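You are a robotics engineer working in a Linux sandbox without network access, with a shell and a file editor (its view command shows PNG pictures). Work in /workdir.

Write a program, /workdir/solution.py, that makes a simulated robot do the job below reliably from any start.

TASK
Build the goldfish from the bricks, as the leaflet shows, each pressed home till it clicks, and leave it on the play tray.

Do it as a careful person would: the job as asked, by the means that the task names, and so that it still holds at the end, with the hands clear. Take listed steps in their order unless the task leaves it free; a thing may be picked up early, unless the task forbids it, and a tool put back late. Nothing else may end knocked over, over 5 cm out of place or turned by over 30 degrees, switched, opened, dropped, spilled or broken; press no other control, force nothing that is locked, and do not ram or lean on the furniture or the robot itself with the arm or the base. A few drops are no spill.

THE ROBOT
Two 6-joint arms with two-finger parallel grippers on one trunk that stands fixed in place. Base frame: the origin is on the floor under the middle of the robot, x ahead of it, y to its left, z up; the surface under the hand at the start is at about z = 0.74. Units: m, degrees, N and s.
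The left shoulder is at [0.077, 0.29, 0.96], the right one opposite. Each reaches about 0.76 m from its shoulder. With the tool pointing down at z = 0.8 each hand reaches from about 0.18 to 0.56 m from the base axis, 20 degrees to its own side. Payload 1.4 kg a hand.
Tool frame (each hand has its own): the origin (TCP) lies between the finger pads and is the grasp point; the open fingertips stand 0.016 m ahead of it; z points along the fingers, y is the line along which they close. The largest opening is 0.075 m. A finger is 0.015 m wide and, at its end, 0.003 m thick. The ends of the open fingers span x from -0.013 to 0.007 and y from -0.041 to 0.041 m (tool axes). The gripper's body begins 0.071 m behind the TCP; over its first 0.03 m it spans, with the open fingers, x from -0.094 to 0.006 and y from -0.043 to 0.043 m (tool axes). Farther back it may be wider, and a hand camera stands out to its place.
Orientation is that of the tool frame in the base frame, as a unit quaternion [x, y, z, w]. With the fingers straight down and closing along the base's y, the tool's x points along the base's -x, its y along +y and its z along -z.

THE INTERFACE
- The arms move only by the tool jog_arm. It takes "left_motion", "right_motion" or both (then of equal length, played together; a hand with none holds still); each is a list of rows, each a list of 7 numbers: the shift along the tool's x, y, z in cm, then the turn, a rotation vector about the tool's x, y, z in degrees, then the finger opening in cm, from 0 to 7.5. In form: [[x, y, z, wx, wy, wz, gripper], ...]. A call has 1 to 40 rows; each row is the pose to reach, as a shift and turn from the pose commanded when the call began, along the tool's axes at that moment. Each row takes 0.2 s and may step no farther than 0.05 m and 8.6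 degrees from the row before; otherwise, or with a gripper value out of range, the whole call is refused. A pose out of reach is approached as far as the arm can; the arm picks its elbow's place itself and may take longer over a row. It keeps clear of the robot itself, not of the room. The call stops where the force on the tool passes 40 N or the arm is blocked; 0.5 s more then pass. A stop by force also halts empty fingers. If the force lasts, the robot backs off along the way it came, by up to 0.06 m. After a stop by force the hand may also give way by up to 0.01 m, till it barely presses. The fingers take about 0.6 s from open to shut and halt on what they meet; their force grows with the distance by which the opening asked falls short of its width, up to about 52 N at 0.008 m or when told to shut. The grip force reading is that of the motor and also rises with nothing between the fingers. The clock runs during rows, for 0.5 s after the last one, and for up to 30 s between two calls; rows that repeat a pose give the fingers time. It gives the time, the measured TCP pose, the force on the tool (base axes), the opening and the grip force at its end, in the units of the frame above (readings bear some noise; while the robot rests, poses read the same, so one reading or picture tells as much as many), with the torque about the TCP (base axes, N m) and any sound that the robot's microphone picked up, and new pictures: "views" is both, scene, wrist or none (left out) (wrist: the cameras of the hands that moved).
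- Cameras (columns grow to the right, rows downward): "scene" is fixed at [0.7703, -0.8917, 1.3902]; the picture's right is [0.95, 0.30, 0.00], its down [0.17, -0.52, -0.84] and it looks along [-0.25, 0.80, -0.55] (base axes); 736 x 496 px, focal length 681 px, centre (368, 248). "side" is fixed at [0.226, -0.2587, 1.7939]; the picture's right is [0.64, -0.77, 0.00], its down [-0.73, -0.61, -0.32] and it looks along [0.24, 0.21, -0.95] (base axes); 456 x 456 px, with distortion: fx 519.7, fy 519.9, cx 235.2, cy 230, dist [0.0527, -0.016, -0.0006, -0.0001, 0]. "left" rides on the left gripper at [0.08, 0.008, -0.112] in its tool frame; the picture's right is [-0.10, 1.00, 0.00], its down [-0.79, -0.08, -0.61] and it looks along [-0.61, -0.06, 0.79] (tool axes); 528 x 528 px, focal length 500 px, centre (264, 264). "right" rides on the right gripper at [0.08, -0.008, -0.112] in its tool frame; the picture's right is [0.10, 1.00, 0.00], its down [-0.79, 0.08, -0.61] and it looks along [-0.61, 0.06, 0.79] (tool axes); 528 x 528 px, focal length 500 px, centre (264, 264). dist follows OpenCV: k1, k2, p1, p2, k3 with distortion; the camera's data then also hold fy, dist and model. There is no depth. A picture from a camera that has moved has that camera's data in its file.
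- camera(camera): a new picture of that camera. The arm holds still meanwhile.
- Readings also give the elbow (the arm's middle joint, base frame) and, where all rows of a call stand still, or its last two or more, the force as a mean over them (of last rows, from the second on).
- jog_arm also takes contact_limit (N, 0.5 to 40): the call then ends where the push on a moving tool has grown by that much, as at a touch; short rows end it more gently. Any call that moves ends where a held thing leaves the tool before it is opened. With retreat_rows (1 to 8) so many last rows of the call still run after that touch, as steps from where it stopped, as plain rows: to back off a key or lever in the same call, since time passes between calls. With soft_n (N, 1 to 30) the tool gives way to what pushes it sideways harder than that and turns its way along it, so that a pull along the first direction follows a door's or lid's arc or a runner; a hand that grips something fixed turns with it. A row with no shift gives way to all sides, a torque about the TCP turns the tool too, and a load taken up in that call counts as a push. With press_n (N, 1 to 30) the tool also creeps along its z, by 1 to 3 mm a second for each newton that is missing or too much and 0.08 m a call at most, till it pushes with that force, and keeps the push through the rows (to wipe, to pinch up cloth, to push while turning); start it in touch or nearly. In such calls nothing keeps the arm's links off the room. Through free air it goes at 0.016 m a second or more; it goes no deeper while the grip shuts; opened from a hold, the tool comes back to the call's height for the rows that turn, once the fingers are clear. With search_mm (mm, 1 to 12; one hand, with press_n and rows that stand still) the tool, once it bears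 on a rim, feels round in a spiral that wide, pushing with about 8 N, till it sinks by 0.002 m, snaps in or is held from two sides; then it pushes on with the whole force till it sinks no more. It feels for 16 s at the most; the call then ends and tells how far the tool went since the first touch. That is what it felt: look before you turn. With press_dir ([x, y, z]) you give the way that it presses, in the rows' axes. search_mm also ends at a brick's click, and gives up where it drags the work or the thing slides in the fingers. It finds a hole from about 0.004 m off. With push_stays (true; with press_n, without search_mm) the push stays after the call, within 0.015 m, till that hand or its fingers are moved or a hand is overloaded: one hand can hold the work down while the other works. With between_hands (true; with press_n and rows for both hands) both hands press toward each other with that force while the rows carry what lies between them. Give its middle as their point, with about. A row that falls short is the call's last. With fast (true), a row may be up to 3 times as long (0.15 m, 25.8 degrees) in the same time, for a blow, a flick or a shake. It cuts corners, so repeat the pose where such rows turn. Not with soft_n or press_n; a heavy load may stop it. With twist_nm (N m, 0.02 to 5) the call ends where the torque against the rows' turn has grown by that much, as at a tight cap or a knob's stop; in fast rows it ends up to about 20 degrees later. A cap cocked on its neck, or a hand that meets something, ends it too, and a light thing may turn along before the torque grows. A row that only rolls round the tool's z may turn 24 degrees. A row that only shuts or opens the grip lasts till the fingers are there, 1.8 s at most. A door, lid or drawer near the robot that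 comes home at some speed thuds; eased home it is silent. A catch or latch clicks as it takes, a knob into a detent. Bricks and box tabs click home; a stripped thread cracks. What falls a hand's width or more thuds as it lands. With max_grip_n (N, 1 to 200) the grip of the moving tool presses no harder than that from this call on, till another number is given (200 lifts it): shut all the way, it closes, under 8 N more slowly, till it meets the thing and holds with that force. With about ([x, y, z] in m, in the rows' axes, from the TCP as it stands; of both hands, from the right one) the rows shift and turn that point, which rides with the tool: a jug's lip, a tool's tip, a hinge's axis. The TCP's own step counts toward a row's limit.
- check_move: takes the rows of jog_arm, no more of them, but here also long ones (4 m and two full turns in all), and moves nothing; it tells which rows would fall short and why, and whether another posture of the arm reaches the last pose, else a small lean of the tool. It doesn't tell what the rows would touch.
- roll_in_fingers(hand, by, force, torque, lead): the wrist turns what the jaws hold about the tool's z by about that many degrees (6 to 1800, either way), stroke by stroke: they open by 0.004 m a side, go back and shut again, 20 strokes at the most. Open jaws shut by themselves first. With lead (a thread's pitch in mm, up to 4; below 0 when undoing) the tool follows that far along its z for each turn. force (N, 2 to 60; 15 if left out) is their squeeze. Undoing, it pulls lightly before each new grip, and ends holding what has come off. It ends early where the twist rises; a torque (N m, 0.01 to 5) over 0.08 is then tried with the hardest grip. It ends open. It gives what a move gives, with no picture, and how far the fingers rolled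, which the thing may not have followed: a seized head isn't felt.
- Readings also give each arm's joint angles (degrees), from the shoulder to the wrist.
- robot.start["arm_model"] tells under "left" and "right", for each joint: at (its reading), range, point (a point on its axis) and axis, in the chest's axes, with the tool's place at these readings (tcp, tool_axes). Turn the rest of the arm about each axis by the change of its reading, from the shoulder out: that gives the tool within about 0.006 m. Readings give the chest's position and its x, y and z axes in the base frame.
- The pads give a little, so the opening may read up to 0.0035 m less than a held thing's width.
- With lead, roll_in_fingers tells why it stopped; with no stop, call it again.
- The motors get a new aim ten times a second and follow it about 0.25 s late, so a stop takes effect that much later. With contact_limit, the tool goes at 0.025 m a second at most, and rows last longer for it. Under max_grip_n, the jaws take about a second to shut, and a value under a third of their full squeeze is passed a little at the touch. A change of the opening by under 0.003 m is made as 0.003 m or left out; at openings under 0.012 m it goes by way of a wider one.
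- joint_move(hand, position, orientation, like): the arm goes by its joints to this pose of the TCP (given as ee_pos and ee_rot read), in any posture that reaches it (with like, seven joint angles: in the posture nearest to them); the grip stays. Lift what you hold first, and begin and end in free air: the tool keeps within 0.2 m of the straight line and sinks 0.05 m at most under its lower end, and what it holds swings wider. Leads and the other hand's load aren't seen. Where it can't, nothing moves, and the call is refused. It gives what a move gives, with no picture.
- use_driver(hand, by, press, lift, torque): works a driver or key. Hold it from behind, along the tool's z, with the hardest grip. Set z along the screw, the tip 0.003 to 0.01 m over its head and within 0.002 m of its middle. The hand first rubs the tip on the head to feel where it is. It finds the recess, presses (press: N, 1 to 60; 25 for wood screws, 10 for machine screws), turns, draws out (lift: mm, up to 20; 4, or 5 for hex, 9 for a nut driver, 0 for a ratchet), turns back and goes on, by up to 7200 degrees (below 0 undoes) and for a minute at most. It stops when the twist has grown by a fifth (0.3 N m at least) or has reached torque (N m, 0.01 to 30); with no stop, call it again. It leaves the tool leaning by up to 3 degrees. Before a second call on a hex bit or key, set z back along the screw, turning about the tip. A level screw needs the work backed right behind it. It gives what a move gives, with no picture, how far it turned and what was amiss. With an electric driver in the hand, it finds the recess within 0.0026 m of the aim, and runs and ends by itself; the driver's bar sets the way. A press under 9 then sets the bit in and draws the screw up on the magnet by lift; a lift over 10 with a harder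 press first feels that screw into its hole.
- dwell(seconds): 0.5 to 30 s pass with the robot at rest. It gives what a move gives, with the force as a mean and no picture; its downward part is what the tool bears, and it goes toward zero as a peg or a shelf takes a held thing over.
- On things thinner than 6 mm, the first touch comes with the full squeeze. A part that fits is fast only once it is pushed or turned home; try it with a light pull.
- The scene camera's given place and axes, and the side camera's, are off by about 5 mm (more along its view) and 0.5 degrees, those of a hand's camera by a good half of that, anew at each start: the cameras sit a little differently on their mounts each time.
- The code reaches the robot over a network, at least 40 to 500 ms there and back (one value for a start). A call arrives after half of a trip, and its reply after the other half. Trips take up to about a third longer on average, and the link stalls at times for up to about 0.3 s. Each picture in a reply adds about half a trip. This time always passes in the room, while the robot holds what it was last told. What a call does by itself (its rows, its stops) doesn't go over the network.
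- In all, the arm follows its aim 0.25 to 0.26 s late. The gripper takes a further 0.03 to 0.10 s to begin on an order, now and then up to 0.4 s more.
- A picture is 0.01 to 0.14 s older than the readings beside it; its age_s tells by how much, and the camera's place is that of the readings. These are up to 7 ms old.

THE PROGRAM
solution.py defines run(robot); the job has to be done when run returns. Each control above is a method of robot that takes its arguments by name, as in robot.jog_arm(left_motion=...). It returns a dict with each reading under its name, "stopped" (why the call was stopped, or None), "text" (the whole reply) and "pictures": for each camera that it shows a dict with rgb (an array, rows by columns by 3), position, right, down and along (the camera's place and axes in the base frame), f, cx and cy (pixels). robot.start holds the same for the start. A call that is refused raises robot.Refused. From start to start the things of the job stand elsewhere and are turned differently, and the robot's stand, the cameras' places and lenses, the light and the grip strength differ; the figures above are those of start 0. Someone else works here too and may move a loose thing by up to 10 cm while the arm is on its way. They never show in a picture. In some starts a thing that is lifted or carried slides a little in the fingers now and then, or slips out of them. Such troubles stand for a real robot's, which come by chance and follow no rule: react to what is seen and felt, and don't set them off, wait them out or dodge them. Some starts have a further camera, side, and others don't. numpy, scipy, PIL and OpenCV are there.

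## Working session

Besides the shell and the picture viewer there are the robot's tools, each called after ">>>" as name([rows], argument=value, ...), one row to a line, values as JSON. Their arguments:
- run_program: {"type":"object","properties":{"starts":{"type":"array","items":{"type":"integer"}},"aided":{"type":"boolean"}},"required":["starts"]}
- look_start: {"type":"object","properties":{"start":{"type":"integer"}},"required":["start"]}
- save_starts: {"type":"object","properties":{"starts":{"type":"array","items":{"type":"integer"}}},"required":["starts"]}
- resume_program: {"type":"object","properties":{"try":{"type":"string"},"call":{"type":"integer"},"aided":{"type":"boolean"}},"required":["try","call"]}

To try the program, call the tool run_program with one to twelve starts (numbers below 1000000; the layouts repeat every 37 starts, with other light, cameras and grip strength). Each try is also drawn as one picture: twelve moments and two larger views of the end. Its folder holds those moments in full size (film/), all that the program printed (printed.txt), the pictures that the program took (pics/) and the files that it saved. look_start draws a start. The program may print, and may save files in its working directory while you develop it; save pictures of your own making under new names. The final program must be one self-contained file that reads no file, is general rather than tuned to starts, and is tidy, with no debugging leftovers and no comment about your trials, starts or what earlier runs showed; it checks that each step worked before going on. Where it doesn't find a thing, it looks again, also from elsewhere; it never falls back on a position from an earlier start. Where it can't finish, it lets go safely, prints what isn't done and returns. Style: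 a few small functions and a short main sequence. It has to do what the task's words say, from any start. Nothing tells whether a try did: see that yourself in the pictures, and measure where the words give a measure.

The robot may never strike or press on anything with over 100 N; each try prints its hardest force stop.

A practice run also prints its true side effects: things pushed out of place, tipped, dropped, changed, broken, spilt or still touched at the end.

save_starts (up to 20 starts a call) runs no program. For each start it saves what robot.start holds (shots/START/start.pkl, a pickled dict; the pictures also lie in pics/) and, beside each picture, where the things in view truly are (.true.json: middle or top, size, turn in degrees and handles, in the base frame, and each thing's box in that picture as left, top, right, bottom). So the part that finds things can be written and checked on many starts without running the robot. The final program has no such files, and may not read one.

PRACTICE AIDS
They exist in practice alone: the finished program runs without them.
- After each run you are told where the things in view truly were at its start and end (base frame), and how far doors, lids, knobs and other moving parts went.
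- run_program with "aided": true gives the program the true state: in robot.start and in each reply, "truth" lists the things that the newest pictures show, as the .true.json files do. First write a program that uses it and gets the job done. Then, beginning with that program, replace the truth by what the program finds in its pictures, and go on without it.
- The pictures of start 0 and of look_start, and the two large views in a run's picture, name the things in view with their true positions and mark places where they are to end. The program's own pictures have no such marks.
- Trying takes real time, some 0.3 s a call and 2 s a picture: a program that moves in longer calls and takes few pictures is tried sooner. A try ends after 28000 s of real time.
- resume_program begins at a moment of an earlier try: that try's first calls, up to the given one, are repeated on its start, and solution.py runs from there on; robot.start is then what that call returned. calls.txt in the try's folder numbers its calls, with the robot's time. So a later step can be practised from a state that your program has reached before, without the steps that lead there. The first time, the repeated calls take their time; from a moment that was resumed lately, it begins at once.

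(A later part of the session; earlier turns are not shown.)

```bash
cd /workdir && ls && cat build.sh && wc -l src/* dev/*.py && ls runs
```

```text
build.sh
dev
pics
runs
shots
solution.py
src
start0
#!/bin/sh
# usage: build.sh [extra dev files]   -> solution.py ; dev/solution.py is the plain build for offline tests
cd /workdir; cat src/a_geom.py src/b_vision.py src/b2_find.py src/c_arm.py $(ls src/[d-z]*.py 2>/dev/null) > dev/solution.py; cat dev/solution.py "$@" > solution.py
   197 src/a_geom.py
   148 src/b2_find.py
   170 src/b_vision.py
   206 src/c_arm.py
   168 src/d_plan.py
    64 src/e_scene.py
   130 src/f_job.py
   125 src/g_handle.py
   103 src/h_seat.py
    37 src/z_main.py
    52 dev/arm0.py
   156 dev/c_arm_old.py
    44 dev/common.py
    17 dev/e1.py
    34 dev/e10.py
     7 dev/e11.py
    43 dev/e12.py
    28 dev/e13.py
    11 dev/e14.py
    19 dev/e15.py
     7 dev/e16.py
    30 dev/e2.py
    38 dev/e3.py
    16 dev/e4.py
    20 dev/e5.py
    24 dev/e6.py
    55 dev/e7.py
    14 dev/e8.py
    21 dev/e9.py
    37 dev/kin.py
    19 dev/m1.py
    12 dev/m10.py
    15 dev/m2.py
    24 dev/m3.py
     9 dev/m4.py
    54 dev/m5.py
    14 dev/m6.py
     6 dev/m7.py
    17 dev/m8.py
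    21 dev/m9.py
  1348 dev/solution.py
    22 dev/tap.py
    50 dev/trace.py
   132 dev/vis0.py
    32 dev/x2.py
    84 dev/x3.py
    81 dev/x4.py
    72 dev/x5.py
    83 dev/x6.py
   101 dev/x7.py
  4217 total
004_start4
005_start21
006_start29
007_start13
008_start29
009_start29
010_start103
010_start29
010_start66
012_start103
012_start29
012_start66
013_start103
013_start29
013_start66
014_start103
014_start140
014_start66
015_start0
015_start13
015_start140
```

```bash
cd /workdir && cat src/a_geom.py src/b_vision.py
```

```text
"""Builds the brick goldfish on the blue base plate with two soft arms and their hand cameras."""
from functools import cache
from itertools import product

import cv2
import numpy as np
from numpy.linalg import inv, norm
from scipy.spatial.transform import Rotation

# ---------------------------------------------------------------- frames

UP = np.array([0.0, 0.0, 1.0])


def frame(rot=np.eye(3), pos=(0, 0, 0)):
    pose = np.eye(4)
    pose[:3, :3], pose[:3, 3] = rot, pos
    return pose


def turn(axes, degrees):
    return Rotation.from_euler(axes, degrees, degrees=True).as_matrix()


def flat(x, y, z, yaw=0.0):
    return frame(turn('z', yaw), (x, y, z))


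def twist(step):
    return frame(Rotation.from_rotvec(step[3:]).as_matrix(), step[:3])


def untwist(pose):
    return np.r_[pose[:3, 3], Rotation.from_matrix(pose[:3, :3]).as_rotvec()]


def apply(pose, points):
    return points @ pose[:3, :3].T + pose[:3, 3]


def raised(pose, height):
    return flat(0, 0, height) @ pose


def yaw_of(pose):
    return np.degrees(np.arctan2(pose[1, 0], pose[0, 0]))


def lean_of(pose):
    return np.degrees(np.arccos(np.clip(pose[2, 2], -1, 1)))


def wrap(angle, period=360.0):
    return (angle + period / 2) % period - period / 2


def segment(a, b, step=0.002):
    """Points on a straight edge, each with the edge's direction."""
    a, b = np.array(a, float), np.array(b, float)
    count = max(int(norm(b - a) / step), 1)
    along = (np.arange(count)[:, None] + 0.5) / count
    return np.hstack([a + along * (b - a), np.tile((b - a) / norm(b - a), (count, 1))])


def circle(x, y, z, radius, count):
    a = (np.arange(count) + 0.5) * 2 * np.pi / count
    return np.stack([x + radius * np.cos(a), y + radius * np.sin(a), z + 0 * a,
                     -np.sin(a), np.cos(a), 0 * a], 1)


# ---------------------------------------------------------------- bricks

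PITCH, PLATE, SEAM, FACETED = 0.016, 0.0064, 0.00025, 0.983
STUD_HEIGHT, STUD_RADIUS, STUD_BORE = 0.004, 0.00468, 0.00288
TRAY_TOP, TRAY_HALF = 0.744, np.array([0.317, 0.137])


class Shape:
    """A kind of brick. Origin: the middle of its underside; a slope runs down toward +x."""

    def __init__(self, colour, length, width, plates, form='box'):
        self.colour, self.length, self.width, self.form = colour, length, width, form
        self.name = f"{colour} {width}x{length} " + {'box': '', 'round': 'round ', 'slope': 'sloped '}[form] \
            + ('plate' if plates == 1 else 'brick')
        a, b, h = length * PITCH / 2 - SEAM, width * PITCH / 2 - SEAM, plates * PLATE
        a, b = (FACETED * a, FACETED * b) if form == 'round' else (a, b)
        self.height, self.extent = h, np.array([a, b, (h + STUD_HEIGHT) / 2])
        self.middle = self.extent * UP
        self.period = 360 if form == 'slope' else 180 if length > width else 90 if length > 1 else 30
        self.studs = np.array([((i - (length - 1) / 2) * PITCH, (j - (width - 1) / 2) * PITCH)
                               for i in range(1 if form == 'slope' else length) for j in range(width)])
        self.cylinders = np.array([(x, y, STUD_RADIUS, h, h + STUD_HEIGHT) for x, y in self.studs]
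                                  + [(0, 0, a, 0, h)] * (form == 'round'))
        edges, planes = [], []
        if form == 'round':
            edges += [circle(0, 0, z, a, 24 * length) for z in (0, h)]
            self.corners = np.vstack(edges)[::3, :3]
        else:
            front = [(a, PLATE), (PITCH - SEAM - a, h)] if form == 'slope' else [(a, h)]
            profile = [(-a, 0), (a, 0), *front, (-a, h)]
            planes += [(0, 1, 0, b), (0, -1, 0, b)]
            for (x0, z0), (x1, z1) in zip(profile, profile[1:] + profile[:1]):
                edges += [segment((x0, y, z0), (x1, y, z1)) for y in (-b, b)]
                edges.append(segment((x0, -b, z0), (x0, b, z0)))
                normal = np.array([z1 - z0, 0, x0 - x1]) / np.hypot(z1 - z0, x0 - x1)
                planes.append((*normal, normal @ (x0, 0, z0)))
            self.corners = np.array([(x, y, z) for x, z in profile for y in (-b, b)])
        for x, y in self.studs:
            edges += [circle(x, y, h + STUD_HEIGHT, STUD_RADIUS, 16), circle(x, y, h, STUD_RADIUS, 16),
                      circle(x, y, h + STUD_HEIGHT, STUD_BORE, 16)]
        self.edges, self.planes = np.vstack(edges), np.array(planes)

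    def outline(self, eye):
        """The fixed edges, and the flanks of the round parts as they show from `eye`."""
        x, y, radius, low, high = self.cylinders.T
        bearing = np.arctan2(eye[1] - y, eye[0] - x)
        spread = np.arccos(np.minimum(radius / np.hypot(eye[0] - x, eye[1] - y), 1))
        edges = [self.edges]
        for a in (bearing - spread, bearing + spread):
            for share in (np.arange(8) + 0.5) / 8:
                keep = (high - low > 0.005) | (int(share * 8) % 4 == 2)
                edges.append(np.stack([x + radius * np.cos(a), y + radius * np.sin(a),
                                       low + share * (high - low), 0 * a, 0 * a, 1 + 0 * a], 1)[keep])
        return np.vstack(edges)

    def hides(self, points, eye, grow):
        """Which of the points this brick, grown by `grow`, covers as seen from `eye`."""
        ray, (x, y, radius, low, high) = eye - points + 1e-9, self.cylinders.T
        dx, dy = points[:, :1] - x, points[:, 1:2] - y
        a, b = ray[:, :1] ** 2 + ray[:, 1:2] ** 2, dx * ray[:, :1] + dy * ray[:, 1:2]
        root = np.sqrt(np.maximum(b * b - a * (dx * dx + dy * dy - (radius + grow) ** 2), 0))
        below, above = (low - grow - points[:, 2:]) / ray[:, 2:], (high + grow - points[:, 2:]) / ray[:, 2:]
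        enter = np.maximum((-b - root) / a, np.minimum(below, above)).clip(0)
        leave = np.minimum((-b + root) / a, np.maximum(below, above)).clip(None, 1)
        hidden = (enter < leave).any(1)
        if len(self.planes):
            rate = ray @ self.planes[:, :3].T
            cross = (self.planes[:, 3] + grow - points @ self.planes[:, :3].T) / rate
            hidden |= np.where(rate < 0, cross, 0).max(1).clip(0) < np.where(rate > 0, cross, 1).min(1).clip(None, 1)
        return hidden

    def touches(self, points, grow):
        """Whether any of the points lies in this brick, grown by `grow`."""
        points = points[(np.abs(points - self.middle) < self.extent + grow).all(1)]
        if not len(points):
            return False
        x, y, radius, low, high = self.cylinders.T
        inside = (np.hypot(points[:, :1] - x, points[:, 1:2] - y) < radius + grow) \
            & (points[:, 2:] > low - grow) & (points[:, 2:] < high + grow)
        return inside.any() or (len(self.planes) > 0
                                and (points @ self.planes[:, :3].T < self.planes[:, 3] + grow).all(1).any())


def squared(pose):
    return flat(*pose[:3, 3], yaw_of(pose))


def on_table(pose):
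    return flat(*pose[:2, 3], TRAY_TOP, yaw_of(pose))


def spins(shape, pose):
    """All poses in which the brick looks the same."""
    return np.array([pose @ flat(0, 0, 0, yaw) for yaw in range(0, 360, shape.period)])


BASE = Shape('blue', 10, 6, 1)
ORANGE_SLOPE = Shape('orange', 2, 2, 3, 'slope')
EYE = Shape('black', 1, 1, 3, 'round')


def seat(column, level, yaw=0.0, row=3.0):
    """A place on the base plate: the brick's middle in studs from the corner, its underside in plates."""
    return flat((column - 5) * PITCH, (row - 3) * PITCH, (level + 1) * PLATE, yaw)


LEAFLET = [
    (Shape('green', 2, 2, 3, 'round'), seat(2, 0)),
    (Shape('light blue', 3, 2, 3), seat(5.5, 0)),
    (Shape('green', 2, 2, 1, 'round'), seat(2, 3)),
    (Shape('white', 4, 2, 1), seat(5, 3)),
    (Shape('orange', 4, 2, 3), seat(3, 4)),
    (Shape('orange', 3, 2, 3), seat(6.5, 4)),
    (Shape('yellow', 4, 2, 1), seat(5, 7, 90)),
    (Shape('orange', 4, 2, 1), seat(2, 7)),
    (Shape('orange', 3, 2, 1), seat(7.5, 7)),
    (ORANGE_SLOPE, seat(3, 8, 180)),
    (Shape('orange', 2, 2, 3), seat(5, 8)),
    (Shape('red', 2, 2, 3, 'slope'), seat(1, 8)),
    (Shape('white', 2, 1, 3), seat(6.5, 8, 90)),
    (EYE, seat(7.5, 8, row=2.5)),
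    (EYE, seat(7.5, 8, row=3.5)),
    (Shape('red', 3, 2, 3, 'slope'), seat(4.5, 11, 180)),
    (ORANGE_SLOPE, seat(7, 11)),
]


# ---------------------------------------------------------------- fitting outlines to pictures

# A finger's rim in tool axes, y counted outward from its inner face: up the flared side, over the tip, down its back.
FINGER = np.array([(-28.5, 0.5, -10), (-6.6, 0.1, 15.9), (4.8, 0.1, 16), (5.5, 2.6, 16),
                   (5.7, 7.45, -11.4), (6.2, 14.7, -30)]) / 1000
FINGER_ROOT = np.array([(6.5, 30, -56), (-67, 30, -56), (-67, 0, -56), (6.5, 0, -56)]) / 1000
GRIPPER_ROW = 400
LOOSE, HELD = [0.01] * 3 + [0.1] * 3, [0.003] * 3 + [0.04] * 3


def merit_of(hit):
    return hit[1]


def finger(points, opening, side):
    return (points + (0, opening / 2, 0)) * (1, side, 1)


def camera_pose(picture):
    axes = np.stack([picture['right'], picture['down'], picture['along']], 1)
    return frame(Rotation.from_matrix(axes).as_matrix(), picture['position'])


def sample(image, pixels):
    pixels = pixels.astype(np.float32)
    return cv2.remap(image, pixels[..., 0], pixels[..., 1], cv2.INTER_LINEAR)


class View:
    """A picture with its camera's pose, its colour gradients and the part of it that isn't covered."""

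    def __init__(self, picture, pose=None):
        self.rgb, self.focal = np.ascontiguousarray(picture['rgb']), picture['f']
        self.centre = np.array([picture['cx'], picture['cy']]) - 0.5
        self.pose = camera_pose(picture) if pose is None else pose
        light = cv2.GaussianBlur(np.log(self.rgb.astype(np.float32) + 20), (0, 0), 0.9)
        self.gx, self.gy = cv2.Sobel(light, -1, 1, 0, scale=1 / 8), cv2.Sobel(light, -1, 0, 1, scale=1 / 8)
        self.free = np.zeros(self.rgb.shape[:2], np.uint8)
        self.free[4:-4, 4:-4] = 1
        self.slants = None

    def pixels(self, points):
        """Where points given in the camera's axes show."""
        return points[..., :2] / np.maximum(points[..., 2:], 0.01) * self.focal + self.centre

    def show(self, points):
        return self.pixels(apply(inv(self.pose), points))

    def grounded(self, pose):
        """The pose moved along the line of sight till it lies flat on the tray."""
        ray = (pose - self.pose)[:3, 3]
        return on_table(frame(pos=ray * (TRAY_TOP - pose[2, 3]) / ray[2]) @ pose)

    def cover_hand(self, mount, opening):
        self.free[GRIPPER_ROW:] = 0
        for side in (1, -1):
            for piece in (FINGER[:5], np.r_[FINGER[[0, 4, 5]], FINGER_ROOT]):
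                corners = self.pixels(apply(inv(mount), finger(piece, opening, side)))
                hull = cv2.convexHull(np.round(corners).astype(np.int32))
                cv2.fillConvexPoly(self.free, hull, 0)
                cv2.polylines(self.free, [hull], True, 0, 7)

    def edge_maps(self):
        """For eight directions, how clearly an edge facing that way runs through each pixel."""
        if self.slants is None:
            maps = []
            for angle in np.arange(8, dtype=np.float32) * np.float32(np.pi / 8):
                c, s = np.cos(angle), np.sin(angle)
                clear = (norm(self.gx * c + self.gy * s, axis=2) - norm(self.gx * s - self.gy * c, axis=2)).clip(0)
                maps.append(np.where(self.free, cv2.GaussianBlur(clear / (clear + 0.03), (0, 0), 1.2), 0.1))
            self.slants = np.array(maps, np.float32)
        return self.slants


def visible_edges(view, parts, pose, others=()):
    """Edge points of the parts, in the axes of `pose`, that neither they nor the others hide."""
    eye, edges = apply(inv(pose), view.pose[:3, 3]), []
    for shape, place in parts:
        own = shape.outline(apply(inv(place), eye))
        edges.append(np.hstack([apply(place, own[:, :3]), own[:, 3:] @ place[:3, :3].T]))
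    edges = np.vstack(edges)
    edges = edges[sample(view.free, view.show(apply(pose, edges[:, :3]))[None])[0] > 0]
    screens = [(shape, inv(place), -0.0002) for shape, place in parts]
    for shape, into, grow in screens + [(shape, inv(place) @ pose, 0.001) for shape, place in others]:
        edges = edges[~shape.hides(apply(into, edges[:, :3]), apply(into, eye), grow)]
    return edges


def project(view, edges, pose):
    into = inv(view.pose) @ pose
    points = apply(into, edges[:, :3])
    pixels = view.pixels(points)
    along = view.pixels(points + 1e-4 * edges[:, 3:] @ into[:3, :3].T) - pixels
    return points, pixels, along[:, ::-1] * (1, -1) / (norm(along, axis=1)[:, None] + 1e-12)


def nearest_edges(view, pixels, normals, spread):
    """How far along each normal the picture has a like edge, and how well that one agrees."""
    offsets = np.arange(-np.ceil(2.5 * spread) - 1, np.ceil(2.5 * spread) + 1.01, 0.5)
    spots = pixels[:, None] + offsets[:, None] * normals[:, None]
    gx, gy = sample(view.gx, spots), sample(view.gy, spots)
    nx, ny = normals.astype(np.float32).T[:, :, None, None]
    across, along = norm(gx * nx + gy * ny, axis=2), norm(gx * ny - gy * nx, axis=2)
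    clear = (across - along).clip(0)[:, 1:-1]
    peak = (across[:, 1:-1] >= across[:, :-2]) & (across[:, 1:-1] > across[:, 2:])
    merit = peak * clear / (clear + 0.05) * np.exp(-0.5 * (offsets[1:-1] / spread) ** 2)
    rows, best = np.arange(len(pixels)), merit.argmax(1)
    a, b, c = (across[rows, best + k] for k in range(3))
    return offsets[best + 1] + 0.25 * np.clip((a - c) / (a - 2 * b + c - 1e-9), -1, 1), merit[rows, best]


def snap(view, edges_at, pose, doubt, prior=None, spreads=(3, 3, 2, 2, 1.5, 1.5, 1, 1, 1, 1)):
    """Pulls a pose onto the picture's edges. `doubt`: how far it may be from the prior (m, rad; own axes)."""
    prior, stiffness = pose if prior is None else prior, np.diag(np.asarray(doubt, float) ** -2)
    for count, spread in enumerate(spreads):
        if count % 4 == 0:
            edges = edges_at(pose)
        if len(edges) < 20:
            return pose, 0.0
        points, pixels, normals = project(view, edges, pose)
        shift, weight = nearest_edges(view, pixels, normals, spread)
        pull = np.c_[normals, -(normals * points[:, :2]).sum(1) / points[:, 2]] * view.focal / points[:, 2:]
        pull = pull @ view.pose[:3, :3].T @ pose[:3, :3]
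        rates = np.c_[pull, np.cross(edges[:, :3], pull)]
        pose = pose @ twist(np.linalg.solve((rates.T * weight) @ rates + stiffness,
                                            (rates.T * weight) @ shift - stiffness @ untwist(inv(prior) @ pose)))
    return pose, float(weight.mean())


def slide(view, edges, pose, reach):
    """The pose shifted across the picture by up to `reach` pixels to where its edges agree best."""
    if len(edges) < 20:
        return pose, 0.0
    points, pixels, normals = project(view, edges[::len(edges) // 700 + 1], pose)
    maps = np.pad(view.edge_maps(), ((0, 0), (reach, reach), (reach, reach)), constant_values=0.1)
    slants = np.round(np.arctan2(normals[:, 1], normals[:, 0]) / np.pi * 8).astype(int) % 8
    size, total = 2 * reach + 1, 0
    for (x, y), slant in zip(np.round(pixels).astype(int).clip(0, np.array(view.free.shape[::-1]) - 1), slants):
        total = total + maps[slant, y:y + size, x:x + size]
    y, x = np.unravel_index(total.argmax(), total.shape)
    shift = view.pose[:3, :2] @ (x - reach, y - reach) * points[:, 2].mean() / view.focal
    return frame(pos=shift) @ pose, float(total[y, x]) / len(pixels)


def fit(view, parts, pose, doubt, others=(), reach=0, yaws=(0,), depths=(1,)):
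    """The pose of a group of bricks near the given one, and how well the picture agrees (0 to 1)."""
    def edges_at(place):
        return visible_edges(view, parts, place, others)

    start = pose
    if reach:
        eye = view.pose[:3, 3]
        guesses = [frame(pos=(pose[:3, 3] - eye) * (depth - 1)) @ pose @ flat(0, 0, 0, yaw)
                   for yaw in yaws for depth in depths]
        start = max((slide(view, edges_at(guess), guess, reach) for guess in guesses), key=merit_of)[0]
    return snap(view, edges_at, start, doubt, prior=pose)


def alone(shape):
    return [(shape, np.eye(4))]


def calibrate(view, tool, opening):
    """The camera's true place on the hand, from where the fingers show in its picture."""
    rims = [finger(FINGER, opening, side) for side in (1, -1)]
    edges = np.vstack([segment(a, b, 0.001) for rim in rims for a, b in zip(rim, rim[1:])])
    guesses = [frame(pos=view.pose[:3, 2] * depth) @ tool for depth in np.arange(-3, 4) * 0.003]
    start = max((slide(view, edges, guess, 30) for guess in guesses), key=merit_of)[0]
    seen, merit = snap(view, lambda _: edges, start, [0.003] * 3 + [0.004] * 3, prior=tool)
    return inv(seen) @ view.pose, merit
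```

```bash
cd /workdir && cat src/b2_find.py src/c_arm.py
```

```text
# ---------------------------------------------------------------- finding things

# Range of hue and least saturation, with the tray taken as neutral grey.
HUES = {'red': (-15, 12, 0.4), 'orange': (12, 32, 0.48), 'yellow': (32, 55, 0.58), 'green': (95, 165, 0.25),
        'light blue': (175, 212, 0.2), 'blue': (212, 245, 0.3)}
PATCHY = ('white', 'black')  # Shade or glare makes parts of these look like the tray.
TRAY_CORNERS = np.array([(1, 1, 0), (-1, 1, 0), (-1, -1, 0), (1, -1, 0)]) * (*TRAY_HALF, 0)


class Brick:
    """A loose brick, with how surely it was recognised."""

    def __init__(self, shape, pose, score=1.0):
        self.shape, self.pose, self.score = shape, pose, score


def from_above(view):
    """The picture as a camera straight over the table would show things that lie on it."""
    size, height, focal = np.array([400, 240]), 10.0, 2500.0
    pose = frame(np.array([[0, 1, 0], [1, 0, 0], [0, 0, -1]]), (0.5, 0, TRAY_TOP + height))
    corners = apply(flat(0.5, 0, TRAY_TOP), TRAY_CORNERS)
    wanted = apply(inv(pose), corners)[:, :2] / height * focal + size / 2 - 0.5
    warp = cv2.getPerspectiveTransform(np.float32(view.show(corners)), np.float32(wanted))
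    rgb = cv2.warpPerspective(cv2.GaussianBlur(view.rgb, (0, 0), 0.7), warp, size, borderMode=cv2.BORDER_REPLICATE)
    above = View({'rgb': rgb, 'f': focal, 'cx': size[0] / 2, 'cy': size[1] / 2}, pose)
    above.free = cv2.warpPerspective(view.free, warp, size)
    return above


def find_tray(view):
    """The tray's pose, its y axis pointing away from the robot, and how clearly its rim shows."""
    above = from_above(view)
    rim = np.vstack([segment(a, b, 0.008) for a, b in zip(TRAY_CORNERS, np.roll(TRAY_CORNERS, 1, 0))])
    hits = (slide(above, rim, flat(0.5, 0, TRAY_TOP, yaw), 80) for yaw in np.arange(-150, -30, 1.0))
    return max(hits, key=merit_of)


def silhouette(view, points, grow=0):
    mask, hull = np.zeros_like(view.free), cv2.convexHull(np.round(view.show(points)).astype(np.int32))
    cv2.fillConvexPoly(mask, hull, 1)
    return cv2.polylines(mask, [hull], True, 1, 2 * grow + 1)


def colour_masks(view, tray):
    """For each brick colour, the pixels that have it."""
    rgb = cv2.GaussianBlur(view.rgb, (0, 0), 1)
    grid = np.mgrid[-0.9:0.9:60j, -0.85:0.85:25j, 0:1].reshape(3, -1).T * (*TRAY_HALF, 0)
    spots = view.show(apply(tray, grid))[None]
    shades = sample(rgb, spots)[sample(view.free, spots) > 0] + 1.0
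    shades = shades[shades.max(1) < 1.6 * shades.min(1)]
    grey = np.median(shades, 0) if len(shades) > 10 else np.array([155, 143, 131])
    hue, saturation, value = cv2.split(cv2.cvtColor((rgb / grey).astype(np.float32), cv2.COLOR_RGB2HSV))
    hue = (hue + 60) % 360 - 60
    masks = {name: (low < hue) & (hue <= high) & (saturation > least) for name, (low, high, least) in HUES.items()}
    neutral = ((saturation < 0.2) & (view.free > 0)).astype(np.float32)
    window = (int(30 / max(view.pose[2, 3] - TRAY_TOP, 0.1)),) * 2
    around = cv2.blur(value * neutral, window) / (cv2.blur(neutral, window) + 1e-6)
    masks['white'] = (saturation < 0.17) & (value > 1.17 * around)
    masks['black'] = (saturation < 0.4) & (value < 0.58 * around)
    masks = {name: cv2.morphologyEx(np.uint8(mask) & view.free, cv2.MORPH_OPEN, np.ones((3, 3)))
             for name, mask in masks.items()}
    return {name: cv2.morphologyEx(mask, cv2.MORPH_CLOSE, np.ones((7, 7) if name in PATCHY else (3, 3)))
            for name, mask in masks.items()}


def overlays(view, blob, shape, rotations):
    """For each rotation, the brick's pose on the tray that covers the blob best, and the share of it explained."""
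    left, top, width, height = cv2.boundingRect(blob)
    eye, pad = view.pose[:3, 3], max(width, height, 100) // 2
    field = np.pad(blob[top:top + height, left:left + width], pad)
    field = np.float32(np.where(field, 1, -0.1 if shape.colour in PATCHY else -1))
    field *= np.pad(view.free, pad)[top:top + len(field), left:left + field.shape[1]]

    def under(pixel, rotation):
        ray = view.pose[:3, :3] @ np.r_[(pixel - view.centre) / view.focal, 1]
        level = TRAY_TOP + np.abs(rotation[2]) @ shape.extent
        return frame(rotation, eye + ray * (level - eye[2]) / min(ray[2], -0.05) - rotation @ shape.middle)

    middle = np.array([left + width / 2, top + height / 2])
    for rotation in rotations:
        corners = view.show(apply(under(middle, rotation), shape.corners))
        size = np.ceil(np.ptp(corners, axis=0)[::-1]).astype(int) + 1
        if (size <= field.shape).all():
            stamp = np.zeros(size, np.float32)
            cv2.fillConvexPoly(stamp, cv2.convexHull(np.round(corners - corners.min(0)).astype(np.int32)), 1)
            _, best, _, spot = cv2.minMaxLoc(cv2.matchTemplate(field, stamp, cv2.TM_CCORR))
            yield best / blob.sum(), under(middle + spot + (left - pad, top - pad) - corners.min(0), rotation)


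def explain(view, blob, shapes, rotations):
    """The brick that a blob of colour most likely is, or None."""
    guesses = [(share, shape, pose) for shape in shapes for share, pose in overlays(view, blob, shape, rotations(shape))]
    reach = 16 if shapes[0].colour in PATCHY else 6
    guesses = sorted((guess for guess in guesses if guess[0] > 0.15), key=lambda guess: -guess[0])
    guesses = [(*slide(view, visible_edges(view, alone(shape), pose), pose, reach), share, shape)
               for share, shape, pose in guesses[:48] if share > guesses[0][0] - 0.3]
    bricks = []
    for pose, _, share, shape in sorted(guesses, key=lambda guess: -guess[1] * (guess[2] + 0.5))[:6]:
        pose, merit = fit(view, alone(shape), pose, [0.004] * 3 + [0.015, 0.015, 0.1])
        bricks.append(Brick(shape, pose, merit * (share + 0.5)))
    return max(bricks, key=lambda brick: brick.score, default=None)


def upright(shape):
    return [turn('z', yaw) for yaw in ([0] if shape is EYE else np.arange(0, shape.period, 3 if shape is BASE else 7.5))]


def detect(view, mask, shapes):
    """The bricks of these shapes that a colour's mask shows."""
    bricks, blobs = [], [*cv2.findContours(mask, cv2.RETR_EXTERNAL, cv2.CHAIN_APPROX_SIMPLE)[0]]
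    while blobs and shapes:
        blob = cv2.drawContours(np.zeros_like(mask), [blobs.pop()], 0, 1, -1)
        cut = (cv2.dilate(blob, np.ones((9, 9))) > view.free).sum() > 25
        brick = explain(view, blob, shapes, upright) if blob.sum() > 60 and not cut else None
        if brick and brick.score > 0.52:
            bricks.append(brick)
            rest = np.uint8(blob > silhouette(view, apply(brick.pose, brick.shape.corners), 4))
            if 0.25 < rest.sum() / blob.sum() < 0.85:
                blobs += cv2.findContours(rest, cv2.RETR_EXTERNAL, cv2.CHAIN_APPROX_SIMPLE)[0]
    return bricks


def fit_model(view, parts, pose, others=(), wide=False):
    """Like `fit`, for the base plate with its bricks. A wide search also tries the fits that lie a stud farther on."""
    best = fit(view, parts, pose, LOOSE, others, 36 if wide else 22, (-3, 0, 3) if wide else (0,))
    while wide:
        hops = [best[0] @ flat(i * PITCH, j * PITCH, 0) for i, j in product((-1, 0, 1), repeat=2) if i or j]
        hop, _ = max((slide(view, visible_edges(view, parts, hop, others), hop, 2) for hop in hops), key=merit_of)
        hop = fit(view, parts, hop, LOOSE, others)
        best, wide = max(best, hop, key=merit_of), hop[1] > best[1]
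    return best


def find_model(view, tray, parts):
    """The pose of the base plate with these bricks on it, anywhere near the tray, and how well the picture agrees."""
    near = silhouette(view, apply(tray, TRAY_CORNERS * (1.2, 1.4, 1)))
    blue = colour_masks(view, tray)['blue'] & near
    count, labels = cv2.connectedComponents(cv2.dilate(blue, np.ones((15, 15))))
    sizes = np.bincount(labels[blue > 0], minlength=count)
    if sizes.max() < 300:
        return None, 0.0
    points = cv2.findNonZero(blue & (sizes[labels] > 0.2 * sizes.max()))
    blob = cv2.fillConvexPoly(np.zeros_like(blue), cv2.convexHull(points), 1)
    guesses = sorted(overlays(view, blob, BASE, upright(BASE)), key=lambda guess: -guess[0])[:2]
    return max((fit_model(view, parts, pose, wide=True) for _, guess in guesses
                for pose in spins(BASE, guess)[:len(parts)]), key=merit_of, default=(None, 0.0))


# ---------------------------------------------------------------- the arms

HANDS = ('left', 'right')
ROOT = {'left': np.array([0.06, 0.3, 0.96]), 'right': np.array([0.06, -0.3, 0.96])}
UPPER_ARM, FOREARM, WRIST, HAND = 0.264, 0.2522, 0.0741, 0.1662
FINGER_SET, SHOULDER_SET, ELBOW_SET, FINGERTIP = 0.044, 0.02, np.radians(13.76), 0.016
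# Joints, in degrees: bearing, shoulder, elbow, wrist pitch, wrist side, roll.
LOWEST, HIGHEST = np.array([-140, -60, 20, -87, -87, -117]), np.array([140, 117, 170, 87, 87, 117])
RESERVE = np.array([10, 10, 17, 6, 15, 12])
STIFFNESS = np.array([80, 75, 75, 10, 10, 10])
LAG = np.array([0.28, 0.65, 0.5, 0.45, 0.6, 0.35])
RUN_UP = np.array([0, 2.2, 0, 2.0, 2.4, 2.0])
WIDEST = 0.075


class Trouble(Exception):
    """A step didn't work out."""


class Missing(Trouble):
    """A loose brick isn't where it should be."""


def forward(hand, joints):
    bearing, shoulder, elbow, pitch, side, roll = np.radians(joints)
    out = np.array([np.cos(bearing), np.sin(bearing), 0])

    def link(angle):
        return np.sin(angle) * out + np.cos(angle) * UP

    total = shoulder + elbow + pitch
    z = np.cos(side) * link(total) + np.sin(side) * np.array([-out[1], out[0], 0])
    x = np.cos(roll) * link(total + np.pi / 2) + np.sin(roll) * np.cross(z, link(total + np.pi / 2))
    wrist = ROOT[hand] + SHOULDER_SET * out + UPPER_ARM * link(shoulder) \
        + FOREARM * link(shoulder + elbow - ELBOW_SET) + WRIST * link(total)
    return frame(np.stack([x, np.cross(z, x), z], 1), wrist + HAND * z + FINGER_SET * x)


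def inverse(hand, poses):
    """Joints for one or many tool poses; beyond reach, those of the stretched arm."""
    x, z = poses[..., :3, 0], poses[..., :3, 2]
    wrist = poses[..., :3, 3] - FINGER_SET * x - HAND * z - ROOT[hand]
    bearing = np.arctan2(wrist[..., 1], wrist[..., 0])
    c, s = np.cos(bearing), np.sin(bearing)
    (x_out, x_side, x_up), (z_out, z_side, z_up), (out, _, up) = (
        (v[..., 0] * c + v[..., 1] * s, v[..., 1] * c - v[..., 0] * s, v[..., 2]) for v in (x, z, wrist))
    total, side = np.arctan2(z_out, z_up) % (2 * np.pi), np.arcsin(np.clip(z_side, -1, 1))
    out, up = out - SHOULDER_SET - WRIST * np.sin(total), up - WRIST * np.cos(total)
    length = np.clip(np.hypot(out, up), 0.05, UPPER_ARM + FOREARM - 1e-6)
    elbow = np.arccos((length ** 2 - UPPER_ARM ** 2 - FOREARM ** 2) / (2 * UPPER_ARM * FOREARM)) + ELBOW_SET
    shoulder = np.arctan2(out, up) - np.arccos((UPPER_ARM ** 2 + length ** 2 - FOREARM ** 2) / (2 * UPPER_ARM * length))
    roll = np.arctan2(x_side / np.cos(side), x_out * np.cos(total) - x_up * np.sin(total))
    return np.degrees(np.stack([bearing, shoulder, elbow, total - shoulder - elbow, side, roll], -1))


def leeway(hand, poses):
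    """How far the joints keep from their limits, as a share of what they should keep in reserve."""
    joints = inverse(hand, poses)
    return (np.minimum(joints - LOWEST, HIGHEST - joints) / RESERVE).min(-1)


def jacobian(hand, joints, point):
    """How a point that rides with the tool shifts, and how the tool turns, for each radian of each joint."""
    here, columns = inv(forward(hand, joints)), []
    for step in np.eye(6) * 0.01:
        change = forward(hand, joints + step) @ here
        columns.append(np.r_[apply(change, point) - point, untwist(change)[3:]] / np.radians(0.01))
    return np.array(columns).T


def pointing(yaw, tilt):
    """Fingers down, the camera looking toward `yaw`, then tilted so that they point that way too."""
    return turn('ZY', [yaw, -tilt]) @ np.diag([-1.0, 1.0, -1.0])


def between(hand, start, end, stride):
    """Even steps in the joints, none of which shifts the tool by much more than `stride`."""
    step = untwist(inv(forward(hand, start)) @ forward(hand, end))
    count = int(max(norm(step[:3]), norm(step[3:]) / 3, np.abs(end - start).max() / 200) / stride) + 1
    return [start + (end - start) * k / count for k in range(1, count + 1)]


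class Arm:
    """One arm. Its poses are the readings, turned by the error that its camera has shown against the base plate."""

    def __init__(self, robot, hand):
        self.robot, self.hand, self.reply = robot, hand, robot.start
        self.error, self.mount, self.levelled = np.eye(3), np.eye(4), False
        self.opening, self.load, self.sounds = WIDEST, None, ''
        self.command = self.joints()

    def value(self, name):
        return self.reply[f'{self.hand}_{name}']

    def width(self):
        return self.value('grip_width')

    def reading(self):
        return frame(Rotation.from_quat(self.value('ee_rot')).as_matrix(), self.value('ee_pos'))

    def joints(self):
        return inverse(self.hand, self.reading())

    def correction(self, pose):
        swing = turn('z', inverse(self.hand, pose)[0])
        return swing @ self.error @ swing.T

    def tool(self, joints=None):
        pose = self.reading() if joints is None else forward(self.hand, joints)
        return frame(self.correction(pose) @ pose[:3, :3], pose[:3, 3])

    def joints_for(self, pose):
        return inverse(self.hand, frame(self.correction(pose).T @ pose[:3, :3], pose[:3, 3])).clip(LOWEST, HIGHEST)

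    def level(self, pose, yaw=None):
        """Learns from something that lies level but was seen at `pose`; returns where it is then."""
        before, swing = self.tool(), turn('z', self.joints()[0])
        fix = turn('z', yaw_of(pose) if yaw is None else yaw) @ pose[:3, :3].T
        self.error = swing.T @ fix @ swing @ self.error
        return self.tool() @ inv(before) @ pose

    def view(self):
        picture = (self.reply.get('pictures') or {}).get(self.hand) \
            or self.robot.camera(camera=self.hand)['pictures'][self.hand]
        view = View(picture, self.tool() @ self.mount)
        view.cover_hand(self.mount, self.width())
        return view

    def reset(self):
        """In free air: makes the commanded pose, from which all rows count, a known one."""
        self.command = self.joints().clip(LOWEST + 1, HIGHEST - 1)
        pose = forward(self.hand, self.command)
        self.reply = self.robot.joint_move(hand=self.hand, position=pose[:3, 3].tolist(),
                                           orientation=Rotation.from_matrix(pose[:3, :3]).as_quat().tolist())

    def play(self, path, opening=None, look=False):
        """Commands the joint positions one after another, in as many rows and calls as they need."""
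        self.opening = self.opening if opening is None else float(np.clip(opening, 0, WIDEST))
        path = np.clip([self.command, *path], LOWEST, HIGHEST)
        path = [joints for start, end in zip(path, path[1:]) for joints in between(self.hand, start, end, 0.04)]
        while path:
            batch, path, back = path[:40], path[40:], inv(forward(self.hand, self.command))
            steps = [untwist(back @ forward(self.hand, joints)) for joints in batch]
            rows = [np.r_[step[:3] * 100, np.degrees(step[3:]), self.opening * 100].tolist() for step in steps]
            options = {'views': 'wrist'} if look and not path else {}
            self.reply = self.robot.jog_arm(**{f'{self.hand}_motion': rows}, **options)
            self.command = self.joints() if self.reply['stopped'] else batch[-1]
            self.sounds += ' '.join(line for line in self.reply['text'].splitlines() if line.startswith('heard'))
            if self.reply['stopped']:
                raise Trouble(f"the {self.hand} arm was stopped: {self.reply['stopped']}")

    def glide(self, path, opening=None, look=False, stride=0.032):
        """Moves through the joint positions, leading each joint by as much as its friction holds it back."""
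        at, lead, rows, commands = self.joints(), np.zeros(6), [], []
        for start, end in zip([at, *path], path):
            steps = [start, *between(self.hand, start, end, stride)]
            rows += [*steps[1:-1], 0.35 * steps[-2] + 0.65 * end, end]
        for joints in rows + rows[-1:]:
            moving = np.abs(joints - at) > 0.15
            lead, at = np.where(moving, LAG * np.sign(joints - at), lead), np.where(moving, joints, at)
            commands.append(joints + lead)
        self.play(commands, opening, look)

    def move(self, *poses, opening=None, look=False):
        self.glide([self.joints_for(pose) for pose in poses], opening, look, stride=0.014)

    def grip(self, opening, look=False):
        self.play([self.joints()] * 4, opening, look)

    def axes(self):
        """As rows: outward in the plane of the arm, across that plane, and up."""
        return turn('z', self.joints()[0]).T

    def rates(self, point):
        """How a point shifts (m) and the tool turns (degrees) in these axes, for each degree of each joint."""
        shift, spin = np.split(jacobian(self.hand, self.joints(), point), 2)
        return np.vstack([np.radians(self.axes() @ shift), self.axes() @ spin])

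    def nudge(self, turns, sides):
        """Turns joints by less than they stick: each backs off to the given side and comes in with a run-up."""
        sides = sides * (turns != 0)
        goal = self.joints() + turns - sides * LAG
        self.play([goal + share * sides * RUN_UP for share in (1, 0.7, 0.3, 0, 0)], look=True)

    def bear(self, point, shift, force):
        """Shifts a point within the plane of the arm and then pushes there; both are given as (outward, up)."""
        rates, turns = self.rates(point), np.zeros(6)
        turns[1:4] = np.linalg.solve(rates[[0, 2, 4], 1:4], [*shift, 0])
        there = self.joints() + turns
        push = np.degrees(np.degrees(force @ rates[[0, 2]]) / STIFFNESS)
        if shift[1]:
            there += LAG * np.clip(turns / 0.3, -1, 1)
            path = [*np.linspace(self.command, there, 4)[1:], there + push / 2]
        else:
            path = np.linspace(self.command, there + push, 5)[1:-1]
        self.play([*path, there + push, there + push], look=True)

    def press(self, pose, point, force):
        """Holds the tool to a pose while it pushes straight down at a point."""
        goal = self.joints_for(pose) - np.degrees(np.degrees(force * self.rates(point)[2]) / STIFFNESS)
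        self.play([*np.linspace(self.command, goal, 5)[1:], goal], look=True)

    def relax(self):
        self.play(np.linspace(self.command, self.joints(), 3)[1:])
```

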